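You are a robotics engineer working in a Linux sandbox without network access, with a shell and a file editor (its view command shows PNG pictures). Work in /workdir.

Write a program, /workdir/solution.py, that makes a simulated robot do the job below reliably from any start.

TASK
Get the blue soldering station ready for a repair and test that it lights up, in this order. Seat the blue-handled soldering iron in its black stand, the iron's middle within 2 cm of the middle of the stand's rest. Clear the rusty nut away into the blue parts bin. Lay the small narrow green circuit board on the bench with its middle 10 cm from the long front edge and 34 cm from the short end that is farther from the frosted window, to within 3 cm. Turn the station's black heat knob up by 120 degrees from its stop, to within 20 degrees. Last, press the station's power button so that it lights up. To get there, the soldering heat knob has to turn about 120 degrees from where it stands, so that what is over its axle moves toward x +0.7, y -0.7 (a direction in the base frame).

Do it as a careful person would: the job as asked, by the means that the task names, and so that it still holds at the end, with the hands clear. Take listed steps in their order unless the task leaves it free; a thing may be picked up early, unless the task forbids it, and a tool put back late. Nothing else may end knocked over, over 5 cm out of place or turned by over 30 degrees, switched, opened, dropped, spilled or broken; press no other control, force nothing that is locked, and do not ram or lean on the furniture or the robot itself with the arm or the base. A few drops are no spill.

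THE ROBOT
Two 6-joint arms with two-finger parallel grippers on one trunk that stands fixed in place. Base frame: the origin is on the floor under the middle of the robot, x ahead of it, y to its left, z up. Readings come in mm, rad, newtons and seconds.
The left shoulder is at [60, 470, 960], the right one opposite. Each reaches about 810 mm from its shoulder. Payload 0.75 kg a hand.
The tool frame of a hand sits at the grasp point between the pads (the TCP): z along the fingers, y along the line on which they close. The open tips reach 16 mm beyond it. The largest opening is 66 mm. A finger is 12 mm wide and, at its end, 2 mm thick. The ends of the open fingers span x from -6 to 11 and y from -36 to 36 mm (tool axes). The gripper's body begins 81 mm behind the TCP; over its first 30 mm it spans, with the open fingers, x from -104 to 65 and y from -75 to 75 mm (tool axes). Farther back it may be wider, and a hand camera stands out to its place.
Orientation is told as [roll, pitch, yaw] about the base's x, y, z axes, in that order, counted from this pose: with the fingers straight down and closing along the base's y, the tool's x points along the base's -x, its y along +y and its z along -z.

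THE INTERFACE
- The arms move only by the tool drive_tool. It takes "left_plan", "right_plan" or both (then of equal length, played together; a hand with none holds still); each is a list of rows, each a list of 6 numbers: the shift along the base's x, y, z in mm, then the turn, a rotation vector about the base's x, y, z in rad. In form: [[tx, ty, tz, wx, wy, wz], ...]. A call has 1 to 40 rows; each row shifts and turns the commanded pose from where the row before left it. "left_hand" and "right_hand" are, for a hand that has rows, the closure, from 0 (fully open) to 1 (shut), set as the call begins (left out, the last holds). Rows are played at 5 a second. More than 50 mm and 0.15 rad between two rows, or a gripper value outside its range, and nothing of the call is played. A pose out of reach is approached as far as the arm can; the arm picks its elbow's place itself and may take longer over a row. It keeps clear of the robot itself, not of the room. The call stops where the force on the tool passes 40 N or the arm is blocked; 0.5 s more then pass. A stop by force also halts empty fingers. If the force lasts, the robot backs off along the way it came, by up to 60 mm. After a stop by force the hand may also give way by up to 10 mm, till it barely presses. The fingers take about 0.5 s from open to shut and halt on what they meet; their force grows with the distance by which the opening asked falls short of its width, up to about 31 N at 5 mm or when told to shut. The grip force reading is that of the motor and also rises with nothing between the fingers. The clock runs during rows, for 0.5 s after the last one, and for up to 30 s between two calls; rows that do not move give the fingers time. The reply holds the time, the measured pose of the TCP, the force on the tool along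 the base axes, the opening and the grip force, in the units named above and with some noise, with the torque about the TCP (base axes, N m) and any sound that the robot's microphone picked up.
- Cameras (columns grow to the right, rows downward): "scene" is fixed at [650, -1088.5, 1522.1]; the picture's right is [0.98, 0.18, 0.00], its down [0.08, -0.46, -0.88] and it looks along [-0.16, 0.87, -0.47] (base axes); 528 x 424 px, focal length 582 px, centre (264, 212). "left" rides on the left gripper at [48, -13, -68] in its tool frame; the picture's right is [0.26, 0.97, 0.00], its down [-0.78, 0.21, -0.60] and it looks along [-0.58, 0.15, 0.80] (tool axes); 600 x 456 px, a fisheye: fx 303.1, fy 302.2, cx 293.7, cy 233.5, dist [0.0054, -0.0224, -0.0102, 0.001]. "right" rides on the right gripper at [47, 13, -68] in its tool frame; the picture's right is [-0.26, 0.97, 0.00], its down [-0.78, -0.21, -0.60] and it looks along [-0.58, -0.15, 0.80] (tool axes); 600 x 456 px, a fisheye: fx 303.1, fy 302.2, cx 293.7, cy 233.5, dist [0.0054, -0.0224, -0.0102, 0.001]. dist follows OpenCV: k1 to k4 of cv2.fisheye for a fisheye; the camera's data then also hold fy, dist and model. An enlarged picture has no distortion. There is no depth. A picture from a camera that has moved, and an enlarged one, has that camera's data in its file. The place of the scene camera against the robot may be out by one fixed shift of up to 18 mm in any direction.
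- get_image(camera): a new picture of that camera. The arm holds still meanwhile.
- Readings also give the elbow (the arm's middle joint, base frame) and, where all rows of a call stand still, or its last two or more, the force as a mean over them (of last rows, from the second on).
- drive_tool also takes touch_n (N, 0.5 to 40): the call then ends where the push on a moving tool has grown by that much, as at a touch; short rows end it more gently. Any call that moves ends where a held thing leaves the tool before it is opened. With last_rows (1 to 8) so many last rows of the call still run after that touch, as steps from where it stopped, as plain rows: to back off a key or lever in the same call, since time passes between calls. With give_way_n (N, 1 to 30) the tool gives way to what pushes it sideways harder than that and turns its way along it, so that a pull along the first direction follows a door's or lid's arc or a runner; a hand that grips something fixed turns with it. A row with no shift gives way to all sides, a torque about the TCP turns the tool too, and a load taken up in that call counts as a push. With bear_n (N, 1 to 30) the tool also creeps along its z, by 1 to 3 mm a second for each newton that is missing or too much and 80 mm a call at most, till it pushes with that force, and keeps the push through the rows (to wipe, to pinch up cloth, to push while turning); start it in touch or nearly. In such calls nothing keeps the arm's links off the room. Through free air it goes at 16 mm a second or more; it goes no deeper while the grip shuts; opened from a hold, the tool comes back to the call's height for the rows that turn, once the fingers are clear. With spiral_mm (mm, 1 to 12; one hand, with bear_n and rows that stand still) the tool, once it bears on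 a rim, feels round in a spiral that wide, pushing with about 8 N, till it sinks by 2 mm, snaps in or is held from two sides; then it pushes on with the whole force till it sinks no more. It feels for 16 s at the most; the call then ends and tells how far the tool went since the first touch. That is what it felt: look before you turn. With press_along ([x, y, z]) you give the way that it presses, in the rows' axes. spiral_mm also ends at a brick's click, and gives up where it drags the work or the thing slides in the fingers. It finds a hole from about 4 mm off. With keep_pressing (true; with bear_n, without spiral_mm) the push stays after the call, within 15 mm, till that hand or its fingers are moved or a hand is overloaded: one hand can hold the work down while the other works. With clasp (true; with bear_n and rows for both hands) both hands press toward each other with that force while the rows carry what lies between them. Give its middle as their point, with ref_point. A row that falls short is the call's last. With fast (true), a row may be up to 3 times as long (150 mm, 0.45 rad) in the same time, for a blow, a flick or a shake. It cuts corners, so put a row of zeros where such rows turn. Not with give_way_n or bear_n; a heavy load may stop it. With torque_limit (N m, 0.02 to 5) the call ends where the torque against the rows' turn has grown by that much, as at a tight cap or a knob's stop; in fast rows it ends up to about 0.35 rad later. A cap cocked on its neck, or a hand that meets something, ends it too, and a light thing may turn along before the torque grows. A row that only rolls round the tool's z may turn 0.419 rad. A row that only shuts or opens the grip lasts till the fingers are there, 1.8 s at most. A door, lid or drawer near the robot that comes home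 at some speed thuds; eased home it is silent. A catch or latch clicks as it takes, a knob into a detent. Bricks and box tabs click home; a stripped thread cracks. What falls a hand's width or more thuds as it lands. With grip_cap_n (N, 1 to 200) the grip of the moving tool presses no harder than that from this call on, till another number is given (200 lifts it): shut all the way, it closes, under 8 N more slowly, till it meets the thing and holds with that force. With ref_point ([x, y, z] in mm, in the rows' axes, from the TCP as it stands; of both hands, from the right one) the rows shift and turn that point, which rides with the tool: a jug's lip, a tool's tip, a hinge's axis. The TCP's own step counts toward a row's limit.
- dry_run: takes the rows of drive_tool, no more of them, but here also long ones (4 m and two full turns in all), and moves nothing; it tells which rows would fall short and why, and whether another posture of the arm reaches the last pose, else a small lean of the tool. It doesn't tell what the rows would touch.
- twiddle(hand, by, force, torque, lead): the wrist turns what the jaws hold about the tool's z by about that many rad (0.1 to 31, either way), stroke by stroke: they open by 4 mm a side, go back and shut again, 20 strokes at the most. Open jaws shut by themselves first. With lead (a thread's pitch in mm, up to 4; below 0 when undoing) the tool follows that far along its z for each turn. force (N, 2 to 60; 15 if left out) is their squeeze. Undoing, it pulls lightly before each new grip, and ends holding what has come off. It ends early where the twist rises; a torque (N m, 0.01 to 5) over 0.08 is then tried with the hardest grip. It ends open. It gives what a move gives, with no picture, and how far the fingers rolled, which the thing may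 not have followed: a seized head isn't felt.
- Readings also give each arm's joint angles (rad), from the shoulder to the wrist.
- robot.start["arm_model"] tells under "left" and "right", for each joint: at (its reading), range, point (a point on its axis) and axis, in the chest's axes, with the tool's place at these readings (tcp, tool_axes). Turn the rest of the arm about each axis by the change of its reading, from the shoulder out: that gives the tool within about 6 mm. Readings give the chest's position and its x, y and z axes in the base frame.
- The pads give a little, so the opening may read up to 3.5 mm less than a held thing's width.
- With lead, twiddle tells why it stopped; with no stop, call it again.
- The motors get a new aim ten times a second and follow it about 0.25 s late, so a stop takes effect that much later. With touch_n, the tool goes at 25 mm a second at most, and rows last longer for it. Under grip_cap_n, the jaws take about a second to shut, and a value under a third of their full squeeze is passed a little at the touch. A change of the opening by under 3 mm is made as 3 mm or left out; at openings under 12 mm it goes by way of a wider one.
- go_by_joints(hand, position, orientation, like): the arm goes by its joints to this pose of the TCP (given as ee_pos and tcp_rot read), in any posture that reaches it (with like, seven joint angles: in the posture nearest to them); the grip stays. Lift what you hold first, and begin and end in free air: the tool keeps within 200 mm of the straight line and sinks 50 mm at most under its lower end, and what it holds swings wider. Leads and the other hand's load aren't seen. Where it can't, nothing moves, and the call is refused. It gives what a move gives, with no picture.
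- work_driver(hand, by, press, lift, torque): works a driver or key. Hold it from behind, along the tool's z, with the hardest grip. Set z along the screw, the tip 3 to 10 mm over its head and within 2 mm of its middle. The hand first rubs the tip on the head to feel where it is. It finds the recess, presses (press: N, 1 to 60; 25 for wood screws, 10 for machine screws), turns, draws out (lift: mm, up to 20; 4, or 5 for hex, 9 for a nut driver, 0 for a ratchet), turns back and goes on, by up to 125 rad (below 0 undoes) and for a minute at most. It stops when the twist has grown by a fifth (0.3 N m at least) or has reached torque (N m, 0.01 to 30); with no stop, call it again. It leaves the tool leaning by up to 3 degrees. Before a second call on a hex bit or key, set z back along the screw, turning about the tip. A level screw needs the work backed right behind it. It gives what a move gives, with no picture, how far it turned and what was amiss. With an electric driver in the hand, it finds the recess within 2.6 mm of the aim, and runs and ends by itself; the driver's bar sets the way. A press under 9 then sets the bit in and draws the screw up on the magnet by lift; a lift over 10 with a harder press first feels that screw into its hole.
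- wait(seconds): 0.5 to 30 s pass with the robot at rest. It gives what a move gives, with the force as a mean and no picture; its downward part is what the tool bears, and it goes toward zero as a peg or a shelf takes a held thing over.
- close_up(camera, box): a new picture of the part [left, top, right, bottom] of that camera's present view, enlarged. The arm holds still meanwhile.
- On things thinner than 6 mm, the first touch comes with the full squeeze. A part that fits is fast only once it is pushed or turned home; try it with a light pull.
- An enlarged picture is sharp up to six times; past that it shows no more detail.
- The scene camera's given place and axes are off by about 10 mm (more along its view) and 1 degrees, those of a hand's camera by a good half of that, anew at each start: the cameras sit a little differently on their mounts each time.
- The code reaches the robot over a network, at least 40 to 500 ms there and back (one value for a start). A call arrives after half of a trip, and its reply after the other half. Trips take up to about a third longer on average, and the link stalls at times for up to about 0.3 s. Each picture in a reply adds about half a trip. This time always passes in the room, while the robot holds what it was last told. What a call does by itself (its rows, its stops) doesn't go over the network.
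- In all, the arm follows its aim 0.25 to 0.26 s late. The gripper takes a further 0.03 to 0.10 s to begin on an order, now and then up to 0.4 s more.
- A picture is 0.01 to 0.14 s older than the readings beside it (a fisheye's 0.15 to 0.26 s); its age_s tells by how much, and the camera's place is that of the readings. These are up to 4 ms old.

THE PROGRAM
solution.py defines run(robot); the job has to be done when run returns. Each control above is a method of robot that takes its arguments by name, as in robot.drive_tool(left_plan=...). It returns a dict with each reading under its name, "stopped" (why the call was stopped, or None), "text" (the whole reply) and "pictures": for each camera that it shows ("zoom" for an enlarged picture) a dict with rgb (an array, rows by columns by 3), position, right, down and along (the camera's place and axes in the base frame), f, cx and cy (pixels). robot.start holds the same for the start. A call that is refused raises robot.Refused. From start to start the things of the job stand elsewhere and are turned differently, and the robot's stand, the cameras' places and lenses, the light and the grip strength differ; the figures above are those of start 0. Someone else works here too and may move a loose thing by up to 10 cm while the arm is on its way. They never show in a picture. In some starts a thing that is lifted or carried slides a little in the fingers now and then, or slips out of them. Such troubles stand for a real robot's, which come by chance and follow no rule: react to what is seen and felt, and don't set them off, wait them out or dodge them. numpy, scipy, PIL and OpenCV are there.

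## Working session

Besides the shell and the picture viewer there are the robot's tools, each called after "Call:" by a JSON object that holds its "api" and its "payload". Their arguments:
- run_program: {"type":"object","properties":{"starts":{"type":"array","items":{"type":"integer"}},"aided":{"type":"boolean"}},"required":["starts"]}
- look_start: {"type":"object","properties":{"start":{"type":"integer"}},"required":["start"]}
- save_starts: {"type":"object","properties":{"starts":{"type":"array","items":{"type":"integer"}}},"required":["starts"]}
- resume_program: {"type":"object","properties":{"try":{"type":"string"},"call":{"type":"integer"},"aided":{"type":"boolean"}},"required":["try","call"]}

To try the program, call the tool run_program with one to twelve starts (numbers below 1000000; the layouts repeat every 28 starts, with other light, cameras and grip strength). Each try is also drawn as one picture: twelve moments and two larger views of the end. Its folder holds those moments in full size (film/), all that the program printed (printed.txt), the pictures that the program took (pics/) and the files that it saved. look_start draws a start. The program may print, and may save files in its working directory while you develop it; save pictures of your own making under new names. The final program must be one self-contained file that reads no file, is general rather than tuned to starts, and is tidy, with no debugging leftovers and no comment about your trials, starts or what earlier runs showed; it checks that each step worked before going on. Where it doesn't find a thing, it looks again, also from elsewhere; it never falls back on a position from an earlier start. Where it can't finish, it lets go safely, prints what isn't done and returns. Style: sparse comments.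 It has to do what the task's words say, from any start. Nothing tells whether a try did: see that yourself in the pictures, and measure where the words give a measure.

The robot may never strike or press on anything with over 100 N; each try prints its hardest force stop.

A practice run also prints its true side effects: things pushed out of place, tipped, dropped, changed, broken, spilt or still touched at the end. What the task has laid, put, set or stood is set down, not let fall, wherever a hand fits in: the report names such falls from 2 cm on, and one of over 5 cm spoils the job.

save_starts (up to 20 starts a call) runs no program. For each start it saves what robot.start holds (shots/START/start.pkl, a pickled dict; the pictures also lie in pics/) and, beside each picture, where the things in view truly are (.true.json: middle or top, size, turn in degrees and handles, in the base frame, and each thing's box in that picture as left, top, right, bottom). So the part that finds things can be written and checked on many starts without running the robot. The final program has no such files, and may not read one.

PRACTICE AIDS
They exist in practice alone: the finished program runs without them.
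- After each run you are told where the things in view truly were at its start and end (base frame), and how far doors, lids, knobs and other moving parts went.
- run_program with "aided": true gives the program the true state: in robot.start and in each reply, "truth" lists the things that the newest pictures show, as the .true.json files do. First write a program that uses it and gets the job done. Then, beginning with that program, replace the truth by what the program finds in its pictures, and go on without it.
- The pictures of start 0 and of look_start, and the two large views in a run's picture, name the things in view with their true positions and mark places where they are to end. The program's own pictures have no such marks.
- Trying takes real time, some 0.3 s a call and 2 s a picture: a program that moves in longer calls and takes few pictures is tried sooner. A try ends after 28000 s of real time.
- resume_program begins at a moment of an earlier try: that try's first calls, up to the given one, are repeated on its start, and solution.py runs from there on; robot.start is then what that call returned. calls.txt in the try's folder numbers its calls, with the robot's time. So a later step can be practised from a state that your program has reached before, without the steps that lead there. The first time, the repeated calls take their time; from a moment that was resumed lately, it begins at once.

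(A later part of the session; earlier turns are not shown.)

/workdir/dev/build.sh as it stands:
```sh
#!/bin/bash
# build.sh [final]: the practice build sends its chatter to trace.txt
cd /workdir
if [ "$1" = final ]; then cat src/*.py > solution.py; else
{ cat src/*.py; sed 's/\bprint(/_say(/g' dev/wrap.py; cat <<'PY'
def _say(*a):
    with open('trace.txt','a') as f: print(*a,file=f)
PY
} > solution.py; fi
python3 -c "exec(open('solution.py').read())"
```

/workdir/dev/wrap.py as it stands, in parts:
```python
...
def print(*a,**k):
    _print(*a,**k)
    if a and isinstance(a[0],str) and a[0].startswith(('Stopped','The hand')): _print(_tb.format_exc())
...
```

View /workdir/runs/029_start139/film.png

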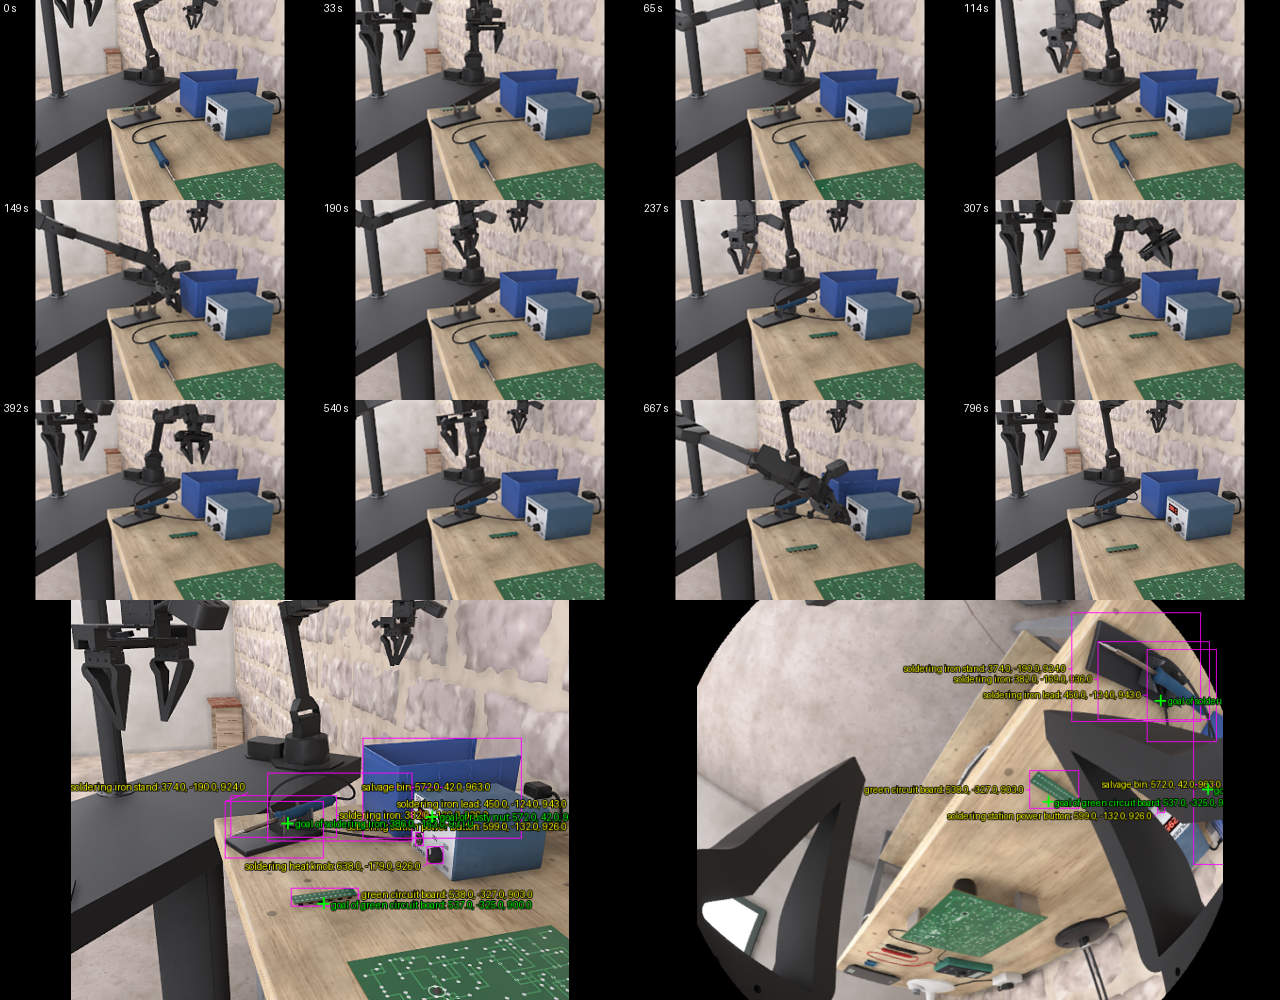

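```bash
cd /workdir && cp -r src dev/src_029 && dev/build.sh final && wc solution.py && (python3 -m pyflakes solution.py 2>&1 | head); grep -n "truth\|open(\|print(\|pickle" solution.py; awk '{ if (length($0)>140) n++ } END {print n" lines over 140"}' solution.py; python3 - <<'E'
import ast,re,collections
src=open('/workdir/solution.py').read()
tree=ast.parse(src)
names=[n.name for n in ast.walk(tree) if isinstance(n,(ast.FunctionDef,ast.ClassDef))]
names+=[t.id for n in tree.body if isinstance(n,ast.Assign) for x in n.targets for t in ast.walk(x) if isinstance(t,ast.Name)]
names+=[n.attr for n in ast.walk(tree) if isinstance(n,ast.Attribute) and isinstance(n.ctx,ast.Store)]
for n in sorted(set(names)):
    if len(re.findall(r'\b'+n+r'\b',src))<2: print('unused',n)
E
grep -n "#" solution.py | cut -c1-170
```

```text
 1813 11836 93144 solution.py
python3.13: No module named pyflakes
1809:        print(f"Stopped: {trouble}. Not done: {', '.join(name for name, _ in steps)}.")
1813:        print(f"The hand is not clear: {trouble}.")
4 lines over 140
unused run
57:# ---------------------------------------------------------------- kinematics
104:# ---------------------------------------------------------------- cameras
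106:# Cross-sections of a finger in the tool frame: z, x from, x to, y from, y to (y counted from the pad).
326:# ---------------------------------------------------------------- finding things
383:# How these two may lie after a fall.
475:        # Scores can be compared only where the cutouts are centred on the things.
563:    # The bench's side and its shelf are of wood too, but where they show, some other view sees the floor.
689:# ---------------------------------------------------------------- arms
767:                # In a stretched arm friction alone can read as too much force, so such a stop earns a few more tries.
775:                # After a stop the command is not known; the way the arm comes to rest tells it.
841:# ---------------------------------------------------------------- the workplace
844:# The height at which a thing is sought in the plan view, and the least quality of a fit that counts.
846:# Places to look from, in rounds: how far before the station, to its left and over the bench, and the hand's turn.
849:# Bench places from which every part of the lead shows at least three times: along, deep, the hand's turn in degrees, height.
1189:# ---------------------------------------------------------------- the job
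1191:# How the iron sits: its middle from the rest's, and its dip. The handle lies in the rear V, and the shaft in the
1192:# front one or, where the lead weighs it down, the tail on the stand's foot.
1196:# Within this distance of the seated iron's tail, the lead is likely to come down on a thing.
1199:# The pointer's angle from straight up, clockwise, when the knob is at its stop.
1432:                # The slack of the lead will go toward the bench's near end.
1490:        # Pointing away from the station and the way it lies, the iron bends its lead least.
1495:            # Its lead would hang over the controls.
1525:                    # With its flange against the front V, the iron's weight is well ahead of the rear one.
1779:            # The station slides easily, so the push creeps on only till the button clicks.
```

Call:
{"api": "run_program", "payload": {"starts": [1008,1009,1010,1011,1012,1013,1014,1015,1016,1017,1018,1019]}}

```text
start 1008: the program ran to its end; ended at 567 s after 255 calls; force stops 0; side effects: none; picture: runs/030_start1008/film.png
truly, at the start (base frame, mm): soldering iron middle [568.0, -285.0, 911.0], turned -44.0 degrees; iron stand top [514.0, -97.0, 931.0], turned -107.0 degrees; rusty nut middle [449.0, -9.0, 906.0], turned 21.0 degrees; salvage bin middle [628.0, 146.0, 962.0], turned 123.0 degrees; green circuit board middle [405.0, -1.0, 903.0], turned 45.0 degrees; soldering heat knob middle [706.0, -109.0, 926.0], turned to 0.0 degrees (shut 0.0, open 240.0); soldering station power button middle [668.0, -62.0, 926.0], slid to -0.0 (shut 0.0, open 2.0); soldering iron lead middle [527.0, -86.0, 910.0]; soldering iron stand middle [542.0, -105.0, 924.0], turned -107.0 degrees
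truly, at the end (base frame, mm): soldering iron middle [529.0, -99.0, 936.0], turned -16.0 degrees; iron stand top [521.0, -97.0, 931.0], turned -107.0 degrees; rusty nut middle [656.0, 106.0, 910.0], turned 19.0 degrees; salvage bin middle [627.0, 145.0, 963.0], turned 123.0 degrees; green circuit board middle [608.0, -261.0, 903.0], turned 46.0 degrees; soldering heat knob middle [704.0, -107.0, 926.0], turned to 114.8 degrees (shut 0.0, open 240.0); soldering station power button middle [666.0, -59.0, 926.0], slid to -0.0 (shut 0.0, open 2.0); soldering iron stand middle [550.0, -106.0, 924.0], turned -107.0 degrees
truly, parts that move: soldering heat knob turns from 0 (shut) to 240 (open) degrees: 0 at the start, 0 to 114.8 on the way, 114.8 at the end; soldering station power button slides from 0 (shut) to 2 (open) mm: -0 at the start, -0 to 0.6 on the way, -0 at the end; left test bench drawer slides from 0 (shut) to 415 (open) mm: 0 at the start, 0 to 0 on the way, 0 at the end

start 1009: the program ran to its end; ended at 605 s after 257 calls; force stops 0; side effects: none; picture: runs/030_start1009/film.png
truly, at the start (base frame, mm): soldering iron middle [603.0, -279.0, 911.0], turned -45.0 degrees; iron stand top [404.0, -146.0, 931.0], turned -8.0 degrees; rusty nut middle [407.0, 53.0, 906.0], turned -155.0 degrees; salvage bin middle [589.0, 168.0, 962.0], turned 128.0 degrees; green circuit board middle [321.0, -13.0, 903.0], turned 45.0 degrees; soldering heat knob middle [671.0, -73.0, 926.0], turned to 0.0 degrees (shut 0.0, open 240.0); soldering station power button middle [632.0, -27.0, 926.0], slid to -0.0 (shut 0.0, open 2.0); soldering iron stand middle [408.0, -117.0, 924.0], turned -8.0 degrees; soldering iron lead middle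 [529.0, -125.0, 907.0]
truly, at the end (base frame, mm): soldering iron middle [402.0, -159.0, 936.0], turned -97.0 degrees; iron stand top [404.0, -146.0, 931.0], turned -8.0 degrees; rusty nut middle [616.0, 137.0, 914.0], turned 131.0 degrees; salvage bin middle [585.0, 164.0, 963.0], turned 127.0 degrees; green circuit board middle [571.0, -223.0, 903.0], turned 14.0 degrees; soldering heat knob middle [680.0, -71.0, 926.0], turned to 110.0 degrees (shut 0.0, open 240.0); soldering station power button middle [640.0, -26.0, 926.0], slid to -0.0 (shut 0.0, open 2.0); soldering iron stand middle [408.0, -116.0, 924.0], turned -8.0 degrees
truly, parts that move: soldering heat knob turns from 0 (shut) to 240 (open) degrees: 0 at the start, 0 to 110 on the way, 110 at the end; soldering station power button slides from 0 (shut) to 2 (open) mm: -0 at the start, -0 to 1.1 on the way, -0 at the end; left test bench drawer slides from 0 (shut) to 415 (open) mm: 0 at the start, 0 to 0 on the way, 0 at the end

start 1010: the program ran to its end; ended at 737 s after 310 calls; force stops 9, the hardest at 40 N; side effects: none; picture: runs/030_start1010/film.png
truly, at the start (base frame, mm): soldering iron middle [695.0, -147.0, 911.0], turned -45.0 degrees; iron stand top [418.0, -145.0, 931.0], turned -44.0 degrees; rusty nut middle [491.0, -4.0, 906.0], turned -72.0 degrees; salvage bin middle [598.0, 112.0, 962.0], turned -43.0 degrees; green circuit board middle [363.0, -110.0, 903.0], turned 45.0 degrees; soldering heat knob middle [706.0, -108.0, 926.0], turned to 0.0 degrees (shut 0.0, open 240.0); soldering station power button middle [668.0, -62.0, 926.0], slid to -0.0 (shut 0.0, open 2.0); soldering iron stand middle [439.0, -124.0, 924.0], turned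 -44.0 degrees
truly, at the end (base frame, mm): soldering iron middle [410.0, -155.0, 936.0], turned -133.0 degrees; iron stand top [418.0, -145.0, 931.0], turned -44.0 degrees; rusty nut middle [626.0, 86.0, 910.0], turned -46.0 degrees; salvage bin middle [598.0, 112.0, 963.0], turned -43.0 degrees; green circuit board middle [607.0, -257.0, 903.0], turned 45.0 degrees; soldering heat knob middle [707.0, -108.0, 926.0], turned to 115.8 degrees (shut 0.0, open 240.0); soldering station power button middle [669.0, -61.0, 926.0], slid to -0.0 (shut 0.0, open 2.0); soldering iron stand middle [439.0, -124.0, 924.0], turned -44.0 degrees
truly, parts that move: soldering heat knob turns from 0 (shut) to 240 (open) degrees: 0 at the start, 0 to 115.8 on the way, 115.8 at the end; soldering station power button slides from 0 (shut) to 2 (open) mm: -0 at the start, -0 to 1.5 on the way, -0 at the end; left test bench drawer slides from 0 (shut) to 415 (open) mm: 0 at the start, 0 to 0 on the way, 0 at the end

start 1011: the program ran to its end; ended at 553 s after 239 calls; force stops 0; side effects: none; picture: runs/030_start1011/film.png
truly, at the start (base frame, mm): soldering iron middle [500.0, -376.0, 911.0], turned -45.0 degrees; iron stand top [354.0, -223.0, 931.0], turned 27.0 degrees; rusty nut middle [322.0, -33.0, 906.0], turned -150.0 degrees; salvage bin middle [535.0, 105.0, 962.0], turned -41.0 degrees; green circuit board middle [252.0, -132.0, 903.0], turned 45.0 degrees; test bench top top [947.0, -424.0, 900.0], turned -45.0 degrees; soldering heat knob middle [600.0, -144.0, 926.0], turned to 0.0 degrees (shut 0.0, open 240.0); soldering station power button middle [562.0, -98.0, 926.0], slid to -0.0 (shut 0.0, open 2.0); soldering iron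 stand middle [340.0, -196.0, 924.0], turned 27.0 degrees; soldering iron lead middle [412.0, -102.0, 904.0]
truly, at the end (base frame, mm): soldering iron middle [364.0, -230.0, 941.0], turned -56.0 degrees; iron stand top [355.0, -222.0, 931.0], turned 27.0 degrees; rusty nut middle [568.0, 64.0, 910.0], turned 139.0 degrees; salvage bin middle [535.0, 105.0, 963.0], turned -41.0 degrees; green circuit board middle [504.0, -293.0, 903.0], turned 15.0 degrees; soldering heat knob middle [601.0, -145.0, 926.0], turned to 117.8 degrees (shut 0.0, open 240.0); soldering station power button middle [562.0, -98.0, 926.0], slid to -0.0 (shut 0.0, open 2.0); soldering iron stand middle [341.0, -195.0, 924.0], turned 27.0 degrees
truly, parts that move: soldering heat knob turns from 0 (shut) to 240 (open) degrees: 0 at the start, 0 to 117.8 on the way, 117.8 at the end; soldering station power button slides from 0 (shut) to 2 (open) mm: -0 at the start, -0 to -0 on the way, -0 at the end; left test bench drawer slides from 0 (shut) to 415 (open) mm: 0 at the start, 0 to 0 on the way, 0 at the end

start 1012: the program ran to its end; ended at 434 s after 189 calls; force stops 0; side effects: none; picture: runs/030_start1012/film.png
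truly, at the start (base frame, mm): soldering iron middle [620.0, -302.0, 911.0], turned -44.0 degrees; iron stand top [436.0, -192.0, 931.0], turned -31.0 degrees; rusty nut middle [396.0, -40.0, 906.0], turned -173.0 degrees; salvage bin middle [566.0, 113.0, 962.0], turned 135.0 degrees; green circuit board middle [339.0, -93.0, 903.0], turned 45.0 degrees; soldering heat knob middle [635.0, -109.0, 926.0], turned to 0.0 degrees (shut 0.0, open 240.0); soldering station power button middle [597.0, -62.0, 926.0], slid to -0.0 (shut 0.0, open 2.0); soldering iron stand middle [452.0, -166.0, 924.0], turned -31.0 degrees; soldering iron lead middle [459.0, -88.0, 917.0]
truly, at the end (base frame, mm): soldering iron middle [433.0, -202.0, 937.0], turned -117.0 degrees; iron stand top [437.0, -192.0, 931.0], turned -31.0 degrees; rusty nut middle [596.0, 79.0, 910.0], turned 109.0 degrees; salvage bin middle [566.0, 113.0, 963.0], turned 135.0 degrees; green circuit board middle [539.0, -256.0, 903.0], turned 45.0 degrees; soldering heat knob middle [635.0, -109.0, 926.0], turned to 119.4 degrees (shut 0.0, open 240.0); soldering station power button middle [597.0, -63.0, 926.0], slid to -0.0 (shut 0.0, open 2.0); soldering iron stand middle [452.0, -166.0, 924.0], turned -31.0 degrees
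truly, parts that move: soldering heat knob turns from 0 (shut) to 240 (open) degrees: 0 at the start, 0 to 119.4 on the way, 119.4 at the end; soldering station power button slides from 0 (shut) to 2 (open) mm: -0 at the start, -0 to 1.1 on the way, -0 at the end; left test bench drawer slides from 0 (shut) to 415 (open) mm: 0 at the start, 0 to 0 on the way, 0 at the end

start 1013: the program ran to its end; ended at 698 s after 294 calls; force stops 0; side effects: none; picture: runs/030_start1013/film.png
truly, at the start (base frame, mm): soldering iron middle [533.0, -244.0, 911.0], turned -45.0 degrees; iron stand top [394.0, -109.0, 931.0], turned -55.0 degrees; rusty nut middle [449.0, 27.0, 906.0], turned -42.0 degrees; salvage bin middle [566.0, 113.0, 962.0], turned 135.0 degrees; green circuit board middle [317.0, -91.0, 903.0], turned 45.0 degrees; soldering heat knob middle [635.0, -109.0, 926.0], turned to 0.0 degrees (shut 0.0, open 240.0); soldering station power button middle [597.0, -62.0, 926.0], slid to -0.0 (shut 0.0, open 2.0); soldering iron stand middle [419.0, -92.0, 924.0], turned -55.0 degrees; soldering iron lead middle [430.0, -53.0, 908.0]
truly, at the end (base frame, mm): 
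truly, parts that move: soldering heat knob turns from 0 (shut) to 240 (open) degrees: 0 at the start, 0 to 0 on the way, 0 at the end; soldering station power button slides from 0 (shut) to 2 (open) mm: -0 at the start, -0 to -0 on the way, -0 at the end; left test bench drawer slides from 0 (shut) to 415 (open) mm: 0 at the start, 0 to 0 on the way, 0 at the end

start 1014: the program ran to its end; ended at 720 s after 328 calls; force stops 1, the hardest at 40 N; side effects: none; picture: runs/030_start1014/film.png
truly, at the start (base frame, mm): soldering iron middle [663.0, -183.0, 911.0], turned -46.0 degrees; iron stand top [349.0, -145.0, 931.0], turned -46.0 degrees; rusty nut middle [354.0, -6.0, 906.0], turned -114.0 degrees; salvage bin middle [566.0, 113.0, 962.0], turned 135.0 degrees; green circuit board middle [442.0, -12.0, 903.0], turned 45.0 degrees; soldering heat knob middle [635.0, -108.0, 926.0], turned to 0.0 degrees (shut 0.0, open 240.0); soldering station power button middle [597.0, -62.0, 926.0], slid to -0.0 (shut 0.0, open 2.0); soldering iron stand middle [371.0, -124.0, 924.0], turned -46.0 degrees
truly, at the end (base frame, mm): soldering iron middle [343.0, -153.0, 937.0], turned -135.0 degrees; iron stand top [350.0, -143.0, 931.0], turned -45.0 degrees; rusty nut middle [590.0, 87.0, 910.0], turned -136.0 degrees; salvage bin middle [559.0, 118.0, 963.0], turned 131.0 degrees; green circuit board middle [535.0, -255.0, 903.0], turned 45.0 degrees; soldering heat knob middle [636.0, -113.0, 926.0], turned to 122.4 degrees (shut 0.0, open 240.0); soldering station power button middle [596.0, -67.0, 926.0], slid to -0.0 (shut 0.0, open 2.0); soldering iron stand middle [372.0, -122.0, 924.0], turned -45.0 degrees; soldering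 iron lead middle [437.0, -100.0, 941.0]
truly, parts that move: soldering heat knob turns from 0 (shut) to 240 (open) degrees: 0 at the start, 0 to 122.4 on the way, 122.4 at the end; soldering station power button slides from 0 (shut) to 2 (open) mm: -0 at the start, -0 to 1.5 on the way, -0 at the end; left test bench drawer slides from 0 (shut) to 415 (open) mm: 0 at the start, 0 to 0 on the way, 0 at the end

start 1015: the program ran to its end; ended at 500 s after 214 calls; force stops 0; side effects: none; picture: runs/030_start1015/film.png
truly, at the start (base frame, mm): soldering iron middle [490.0, -297.0, 911.0], turned -45.0 degrees; iron stand top [321.0, -200.0, 931.0], turned 54.0 degrees; rusty nut middle [364.0, -45.0, 906.0], turned -112.0 degrees; salvage bin middle [530.0, 78.0, 962.0], turned 135.0 degrees; green circuit board middle [282.0, -46.0, 903.0], turned 45.0 degrees; test bench top top [947.0, -424.0, 900.0], turned -45.0 degrees; soldering heat knob middle [600.0, -144.0, 926.0], turned to 0.0 degrees (shut 0.0, open 240.0); soldering station power button middle [562.0, -98.0, 926.0], slid to -0.0 (shut 0.0, open 2.0); soldering iron stand middle [297.0, -182.0, 924.0], turned 54.0 degrees; soldering iron lead middle [455.0, -174.0, 909.0]
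truly, at the end (base frame, mm): soldering iron middle [330.0, -207.0, 936.0], turned -38.0 degrees; iron stand top [322.0, -200.0, 931.0], turned 55.0 degrees; rusty nut middle [562.0, 48.0, 910.0], turned -141.0 degrees; salvage bin middle [530.0, 78.0, 963.0], turned 135.0 degrees; green circuit board middle [503.0, -294.0, 903.0], turned 44.0 degrees; soldering heat knob middle [599.0, -143.0, 926.0], turned to 116.0 degrees (shut 0.0, open 240.0); soldering station power button middle [561.0, -97.0, 926.0], slid to -0.0 (shut 0.0, open 2.0); soldering iron stand middle [297.0, -182.0, 924.0], turned 55.0 degrees; soldering iron lead middle [364.0, -114.0, 928.0]
truly, parts that move: soldering heat knob turns from 0 (shut) to 240 (open) degrees: 0 at the start, 0 to 116 on the way, 116 at the end; soldering station power button slides from 0 (shut) to 2 (open) mm: -0 at the start, -0 to 1.5 on the way, -0 at the end

start 1016: the program ran to its end; ended at 539 s after 236 calls; force stops 1, the hardest at 40 N; side effects: none; picture: runs/030_start1016/film.png
truly, at the start (base frame, mm): soldering iron middle [597.0, -289.0, 911.0], turned -45.0 degrees; iron stand top [469.0, -54.0, 931.0], turned 153.0 degrees; rusty nut middle [470.0, 132.0, 906.0], turned -177.0 degrees; salvage bin middle [616.0, 204.0, 962.0], turned 134.0 degrees; green circuit board middle [402.0, 36.0, 903.0], turned 45.0 degrees; soldering heat knob middle [706.0, -38.0, 926.0], turned to 0.0 degrees (shut 0.0, open 240.0); soldering station power button middle [668.0, 9.0, 926.0], slid to -0.0 (shut 0.0, open 2.0)
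truly, at the end (base frame, mm): soldering iron middle [464.0, -65.0, 936.0], turned -118.0 degrees; iron stand top [467.0, -58.0, 931.0], turned 153.0 degrees; rusty nut middle [661.0, 175.0, 910.0], turned -58.0 degrees; salvage bin middle [616.0, 204.0, 963.0], turned 134.0 degrees; green circuit board middle [602.0, -194.0, 903.0], turned 45.0 degrees; soldering heat knob middle [706.0, -37.0, 926.0], turned to 107.3 degrees (shut 0.0, open 240.0); soldering station power button middle [667.0, 9.0, 926.0], slid to -0.0 (shut 0.0, open 2.0); soldering iron stand middle [454.0, -85.0, 924.0], turned 153.0 degrees
truly, parts that move: soldering heat knob turns from 0 (shut) to 240 (open) degrees: 0 at the start, 0 to 107.3 on the way, 107.3 at the end; soldering station power button slides from 0 (shut) to 2 (open) mm: -0 at the start, -0 to 1.5 on the way, -0 at the end; left test bench drawer slides from 0 (shut) to 415 (open) mm: 0 at the start, 0 to 0 on the way, 0 at the end

start 1017: the program ran to its end; ended at 629 s after 278 calls; force stops 0; side effects: none; picture: runs/030_start1017/film.png
truly, at the start (base frame, mm): soldering iron middle [666.0, -244.0, 911.0], turned -45.0 degrees; iron stand top [388.0, -196.0, 931.0], turned -29.0 degrees; rusty nut middle [392.0, -62.0, 906.0], turned 122.0 degrees; salvage bin middle [566.0, 113.0, 962.0], turned 135.0 degrees; green circuit board middle [311.0, -35.0, 903.0], turned 45.0 degrees; soldering heat knob middle [635.0, -109.0, 926.0], turned to 0.0 degrees (shut 0.0, open 240.0); soldering station power button middle [597.0, -62.0, 926.0], slid to -0.0 (shut 0.0, open 2.0); soldering iron stand middle [403.0, -170.0, 924.0], turned -29.0 degrees; soldering iron lead middle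 [476.0, -95.0, 909.0]
truly, at the end (base frame, mm): soldering iron middle [384.0, -209.0, 938.0], turned -116.0 degrees; iron stand top [388.0, -197.0, 931.0], turned -29.0 degrees; rusty nut middle [604.0, 74.0, 910.0], turned 4.0 degrees; salvage bin middle [566.0, 113.0, 963.0], turned 135.0 degrees; green circuit board middle [537.0, -259.0, 903.0], turned 44.0 degrees; soldering heat knob middle [635.0, -108.0, 926.0], turned to 119.9 degrees (shut 0.0, open 240.0); soldering station power button middle [597.0, -62.0, 926.0], slid to -0.0 (shut 0.0, open 2.0); soldering iron stand middle [403.0, -171.0, 924.0], turned -29.0 degrees
truly, parts that move: soldering heat knob turns from 0 (shut) to 240 (open) degrees: 0 at the start, 0 to 119.9 on the way, 119.9 at the end; soldering station power button slides from 0 (shut) to 2 (open) mm: -0 at the start, -0 to 0.8 on the way, -0 at the end; left test bench drawer slides from 0 (shut) to 415 (open) mm: 0 at the start, 0 to 0 on the way, 0 at the end

start 1018: the program ran to its end; ended at 550 s after 218 calls; force stops 0; side effects: none; picture: runs/030_start1018/film.png
truly, at the start (base frame, mm): soldering iron middle [622.0, -119.0, 912.0], turned -45.0 degrees; iron stand top [449.0, -104.0, 931.0], turned 122.0 degrees; rusty nut middle [377.0, -2.0, 906.0], turned 33.0 degrees; salvage bin middle [550.0, 146.0, 962.0], turned -51.0 degrees; green circuit board middle [335.0, 7.0, 903.0], turned 45.0 degrees; soldering heat knob middle [635.0, -109.0, 926.0], turned to -0.0 degrees (shut 0.0, open 240.0); soldering station power button middle [597.0, -62.0, 926.0], slid to -0.0 (shut 0.0, open 2.0); soldering iron stand middle [424.0, -120.0, 924.0], turned 122.0 degrees;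 soldering iron lead middle [519.0, 44.0, 959.0]
truly, at the end (base frame, mm): soldering iron middle [439.0, -112.0, 936.0], turned -147.0 degrees; iron stand top [445.0, -107.0, 931.0], turned 121.0 degrees; rusty nut middle [580.0, 105.0, 910.0], turned 38.0 degrees; salvage bin middle [550.0, 146.0, 963.0], turned -51.0 degrees; green circuit board middle [538.0, -259.0, 903.0], turned 45.0 degrees; soldering heat knob middle [637.0, -110.0, 926.0], turned to 115.4 degrees (shut 0.0, open 240.0); soldering station power button middle [598.0, -64.0, 926.0], slid to -0.0 (shut 0.0, open 2.0); soldering iron stand middle [420.0, -122.0, 924.0], turned 121.0 degrees
truly, parts that move: soldering heat knob turns from 0 (shut) to 240 (open) degrees: -0 at the start, -0 to 115.4 on the way, 115.4 at the end; soldering station power button slides from 0 (shut) to 2 (open) mm: -0 at the start, -0 to 0.9 on the way, -0 at the end; left test bench drawer slides from 0 (shut) to 415 (open) mm: 0 at the start, 0 to 0 on the way, 0 at the end

start 1019: the program ran to its end; ended at 643 s after 278 calls; force stops 4, the hardest at 40 N; side effects: none; picture: runs/030_start1019/film.png
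truly, at the start (base frame, mm): soldering iron middle [589.0, -178.0, 911.0], turned -45.0 degrees; iron stand top [507.0, -32.0, 931.0], turned 132.0 degrees; rusty nut middle [392.0, 37.0, 906.0], turned -133.0 degrees; salvage bin middle [592.0, 175.0, 962.0], turned 136.0 degrees; green circuit board middle [346.0, -73.0, 903.0], turned 45.0 degrees; soldering heat knob middle [671.0, -73.0, 926.0], turned to 0.0 degrees (shut 0.0, open 240.0); soldering station power button middle [632.0, -27.0, 926.0], slid to -0.0 (shut 0.0, open 2.0)
truly, at the end (base frame, mm): soldering iron middle [485.0, -67.0, 941.0], turned -132.0 degrees; iron stand top [489.0, -59.0, 931.0], turned 128.0 degrees; rusty nut middle [629.0, 136.0, 910.0], turned -141.0 degrees; salvage bin middle [592.0, 175.0, 963.0], turned 136.0 degrees; green circuit board middle [571.0, -224.0, 903.0], turned 15.0 degrees; soldering heat knob middle [672.0, -74.0, 926.0], turned to 112.6 degrees (shut 0.0, open 240.0); soldering station power button middle [633.0, -28.0, 926.0], slid to -0.0 (shut 0.0, open 2.0); soldering iron stand middle [465.0, -78.0, 924.0], turned 128.0 degrees
truly, parts that move: soldering heat knob turns from 0 (shut) to 240 (open) degrees: 0 at the start, 0 to 112.6 on the way, 112.6 at the end; soldering station power button slides from 0 (shut) to 2 (open) mm: -0 at the start, -0 to 1.4 on the way, -0 at the end; left test bench drawer slides from 0 (shut) to 415 (open) mm: 0 at the start, 0 to 0 on the way, 0 at the end
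```

```bash
cd /workdir; for d in runs/030_*; do echo $d: $(cat $d/printed.txt); done; ls runs/030_start1011 runs/030_start1013; tail -32 runs/030_start1011/calls.txt | cut -c1-200; ls runs/030_start1011/pics | tail -24
```

```text
runs/030_start1008:
runs/030_start1009:
runs/030_start1010:
runs/030_start1011:
runs/030_start1012:
runs/030_start1013:
runs/030_start1014:
runs/030_start1015:
runs/030_start1016:
runs/030_start1017:
runs/030_start1018:
runs/030_start1019:
runs/030_start1011:
calls.txt
film
film.png
pics
printed.txt
solution.py

runs/030_start1013:
calls.txt
film
film.png
pics
printed.txt
solution.py
208 482.2 s drive_tool
209 482.3 s get_image
210 488.1 s drive_tool
211 494.4 s drive_tool
212 494.5 s get_image
213 496.7 s drive_tool
214 498.7 s drive_tool
215 499.9 s drive_tool
216 501.5 s drive_tool
217 502.7 s drive_tool
218 504.1 s drive_tool
219 505.3 s drive_tool
220 506.6 s drive_tool
221 507.8 s drive_tool
222 509.4 s drive_tool
223 512.2 s drive_tool
224 514.2 s drive_tool
225 514.3 s get_image
226 516.8 s drive_tool
227 524.2 s drive_tool
228 524.2 s get_image
229 528.1 s drive_tool
230 528.2 s get_image
231 531.4 s drive_tool
232 531.5 s get_image
233 534.8 s drive_tool
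234 534.8 s get_image
235 540.6 s drive_tool
236 540.7 s get_image
237 544.3 s drive_tool
238 544.4 s get_image
239 553.3 s drive_tool
240_right.json
240_right.png
243_right.json
243_right.png
245_right.json
245_right.png
247_right.json
247_right.png
250_right.json
250_right.png
264_right.json
264_right.png
267_right.json
267_right.png
270_right.json
270_right.png
272_right.json
272_right.png
274_right.json
274_right.png
276_right.json
276_right.png
278_right.json
278_right.png
```

View /workdir/runs/030_start1011/film.png

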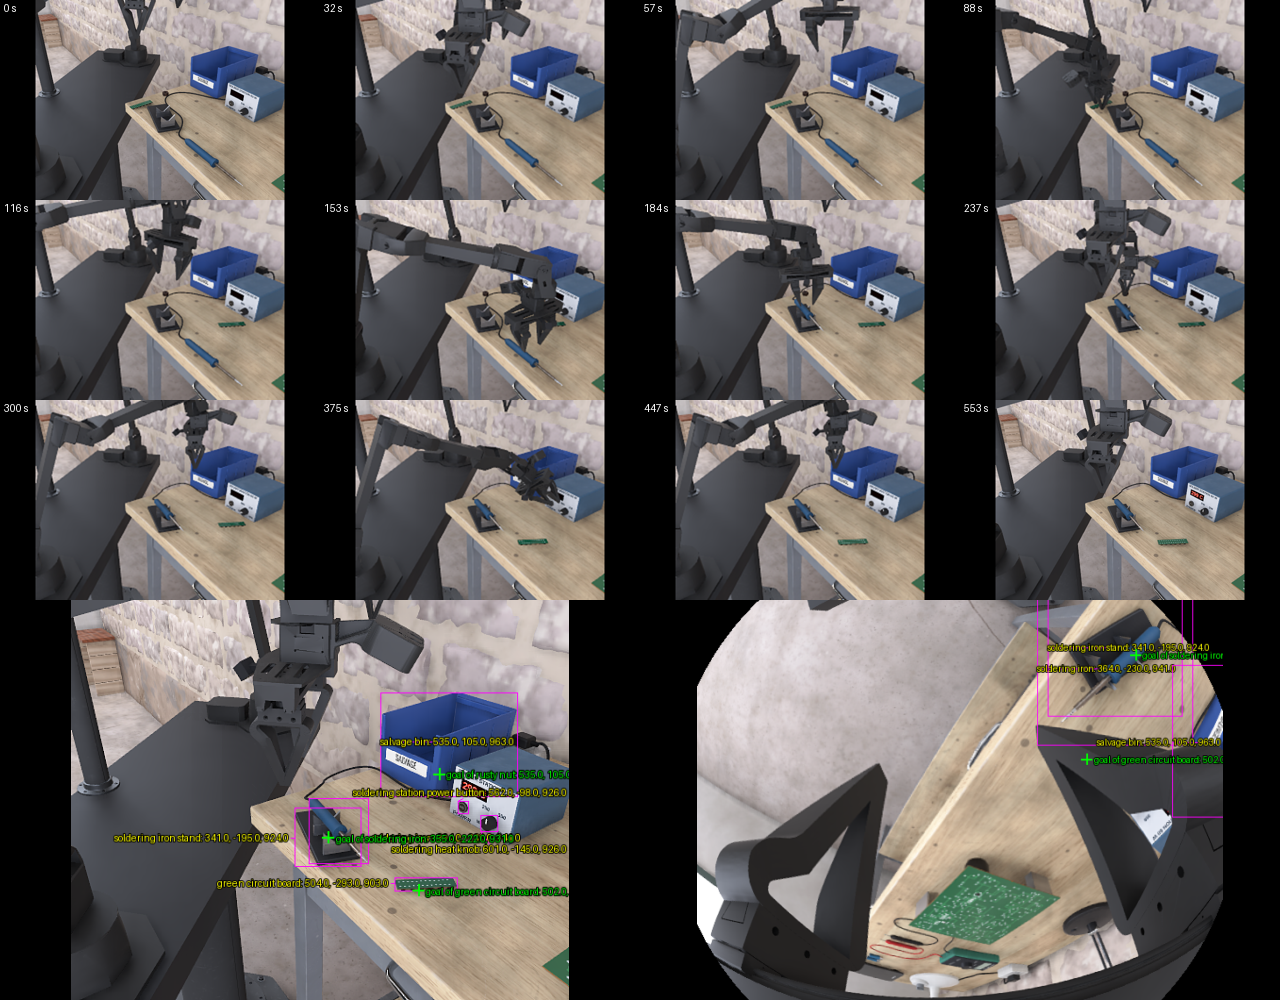

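View /workdir/runs/030_start1013/film.png

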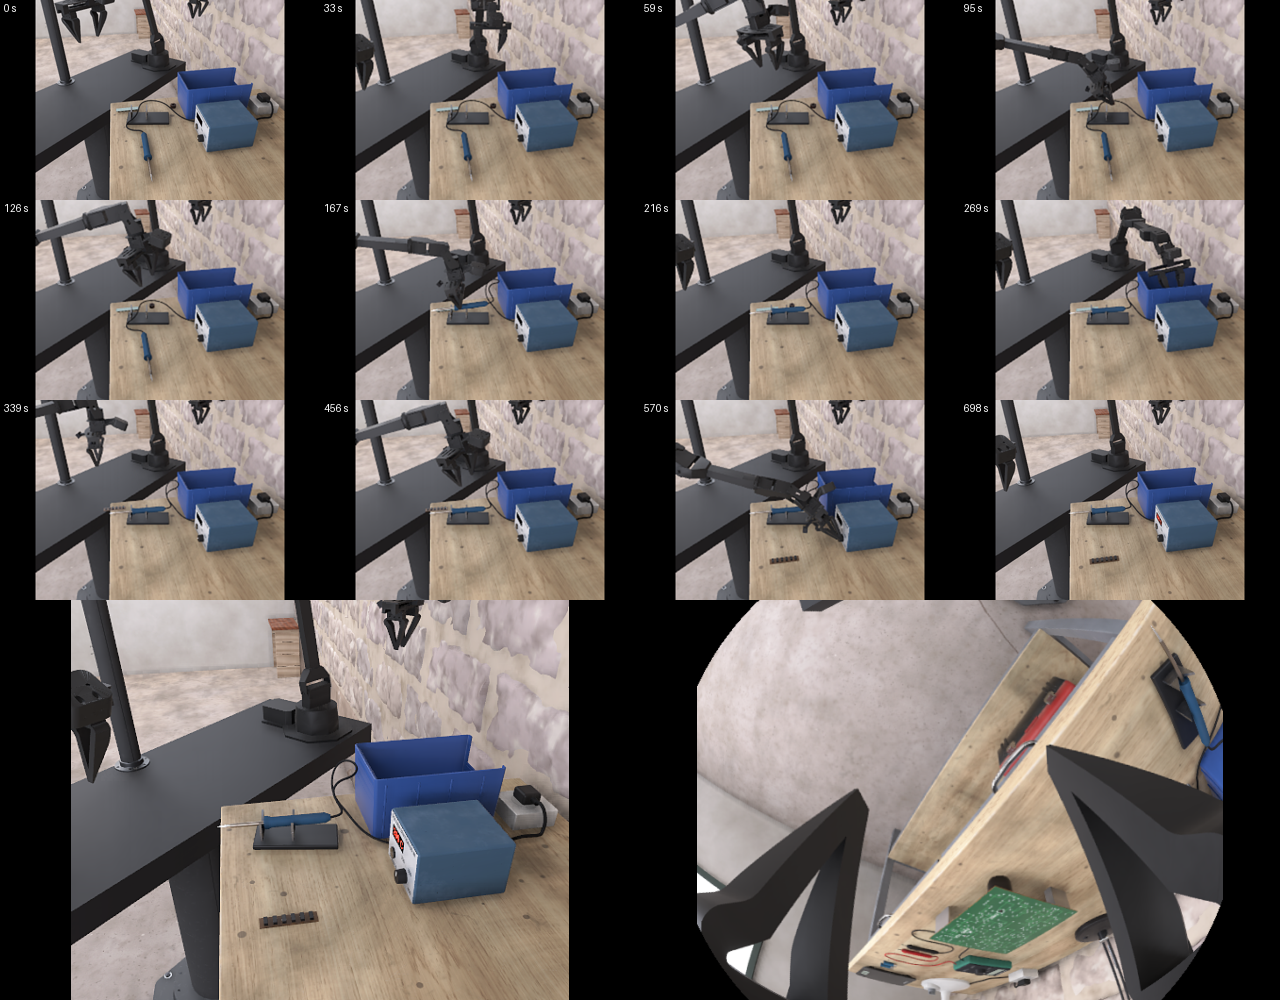

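```bash
cd /workdir && awk '$2>290 && $2<560' runs/030_start1013/calls.txt | awk '{printf "%s:%s:%s ", $1,$2,substr($4,1,3)}'; echo; ls runs/030_start1013/pics | grep png | tr '\n' ' '; ls runs/030_start1013/film; cat dev/pics.py; cat dev/mont.py
```

```text
125:292.4:dri 126:292.6:get 127:296.0:dri 128:296.1:get 129:301.9:dri 130:302.1:get 131:305.8:dri 132:306.0:get 133:311.2:dri 134:315.1:dri 135:315.2:get 136:317.3:dri 137:318.5:dri 138:320.4:dri 139:322.3:dri 140:324.6:dri 141:326.9:dri 142:329.0:dri 143:330.7:dri 144:334.9:dri 145:335.1:get 146:339.1:dri 147:339.2:get 148:342.6:dri 149:342.7:get 150:346.1:dri 151:346.2:get 152:352.0:dri 153:352.2:get 154:356.0:dri 155:356.1:get 156:363.0:dri 157:366.7:dri 158:366.8:get 159:369.6:dri 160:371.5:dri 161:373.4:dri 162:375.7:dri 163:377.5:dri 164:379.8:dri 165:381.7:dri 166:387.4:dri 167:387.5:get 168:391.3:dri 169:391.4:get 170:394.7:dri 171:394.9:get 172:398.2:dri 173:398.4:get 174:404.2:dri 175:404.4:get 176:408.1:dri 177:408.3:get 178:415.1:dri 179:418.8:dri 180:418.9:get 181:421.8:dri 182:423.6:dri 183:425.5:dri 184:427.6:dri 185:429.5:dri 186:431.7:dri 187:433.6:dri 188:439.1:dri 189:439.2:get 190:443.1:dri 191:443.2:get 192:446.5:dri 193:446.7:get 194:450.1:dri 195:450.2:get 196:456.0:dri 197:456.1:get 198:459.9:dri 199:460.1:get 200:466.9:dri 201:470.6:dri 202:470.8:get 203:473.5:dri 204:475.4:dri 205:477.2:dri 206:479.5:dri 207:486.3:dri 208:486.5:get 209:488.4:dri 210:490.2:dri 211:492.1:dri 212:494.4:dri 213:496.3:dri 214:501.9:dri 215:502.1:get 216:505.9:dri 217:506.0:get 218:509.1:dri 219:509.3:get 220:512.6:dri 221:512.8:get 222:518.6:dri 223:518.8:get 224:522.5:dri 225:522.7:get 226:533.0:dri 227:533.2:get 228:536.1:dri 229:540.7:dri 230:540.9:get 231:543.2:dri 232:545.2:dri 233:546.5:dri 234:548.4:dri 235:554.2:dri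 236:556.1:dri 237:558.4:dri 
000_left.png 000_right.png 000_scene.png 003_right.png 006_right.png 008_right.png 011_right.png 013_right.png 018_left.png 021_left.png 023_left.png 029_right.png 032_right.png 034_right.png 037_right.png 040_right.png 042_right.png 046_right.png 054_right.png 064_right.png 066_right.png 069_right.png 071_right.png 074_right.png 076_right.png 081_right.png 088_right.png 090_right.png 092_right.png 103_right.png 106_right.png 108_right.png 110_right.png 113_right.png 115_right.png 120_left.png 128_left.png 130_left.png 132_left.png 142_left.png 152_right.png 154_right.png 156_right.png 158_right.png 161_right.png 163_right.png 166_right.png 177_right.png 180_right.png 182_right.png 184_right.png 186_right.png 188_right.png 192_right.png 202_right.png 204_right.png 206_right.png 208_right.png 210_right.png 213_right.png 216_right.png 226_right.png 228_right.png 230_right.png 232_right.png 235_right.png 237_right.png 240_right.png 247_right.png 254_right.png 256_right.png 258_right.png 261_right.png 263_right.png 265_right.png 267_right.png 271_right.png 280_right.png 291_right.png 294_right.png 296_right.png 299_right.png 301_right.png 303_right.png 305_right.png 307_right.png 311_right.png 322_right.png 325_right.png 327_right.png 330_right.png 332_right.png 334_right.png 336_right.png 338_right.png 00_0s.png
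01_33s.png
02_59s.png
03_95s.png
04_126s.png
05_167s.png
06_216s.png
07_269s.png
08_339s.png
09_456s.png
10_570s.png
11_698s.png
import sys,glob,pickle,os; sys.path.insert(0,'/workdir/dev')
import mont
def pics(run):
    L=pickle.load(open(f'/workdir/runs/{run}/log.pkl','rb')); fs=sorted(f for f in glob.glob(f'/workdir/runs/{run}/pics/*.png') if '/000' not in f)
    return dict(zip([i for i,l in enumerate(L) if i and l[2].get('pictures')],fs)),L
if __name__=='__main__':
    ims=[];lab=[]
    for a in sys.argv[1:]:
        if '_' in a: P,_=pics(a); r=a.split('start')[1]
        else: k=int(a); k=sorted(P)[k] if k<0 else k; ims.append(P[k]); lab.append(f'{r}:{k}')
    mont.mont(ims,min(len(ims),3) if len(ims)<7 else 4,'/workdir/dev/a.png',float(os.environ.get('SC',0.85 if len(ims)<7 else 0.7)),lab)
import cv2, numpy as np, sys
def mont(ims, cols, out, scale=1.0, labels=None):
    ims=[cv2.imread(i) if isinstance(i,str) else i for i in ims]
    h=max(i.shape[0] for i in ims); w=max(i.shape[1] for i in ims)
    rows=(len(ims)+cols-1)//cols
    M=np.zeros((rows*h,cols*w,3),np.uint8)
    for k,i in enumerate(ims):
        i=i.copy()
        if labels: cv2.putText(i,str(labels[k]),(5,20),0,0.6,(0,0,255),2)
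        M[k//cols*h:k//cols*h+i.shape[0],k%cols*w:k%cols*w+i.shape[1]]=i
    if scale!=1: M=cv2.resize(M,None,fx=scale,fy=scale,interpolation=cv2.INTER_AREA if scale<1 else cv2.INTER_CUBIC)
    cv2.imwrite(out,M)
if __name__=='__main__':
    out=sys.argv[1]; cols=int(sys.argv[2]); sc=float(sys.argv[3]); fs=sys.argv[4:]
    mont(fs,cols,out,sc,[f.split('/')[-3][-10:]+'/'+f.split('/')[-1][:-4] if f.count('/')>1 else f for f in fs])
```

```bash
cd /workdir && P=runs/030_start1013/pics; python3 dev/mont.py dev/a.png 3 0.85 $P/166_right.png $P/177_right.png $P/192_right.png $P/202_right.png $P/216_right.png $P/226_right.png $P/240_right.png $P/247_right.png $P/280_right.png
```

```text
(no output)
```

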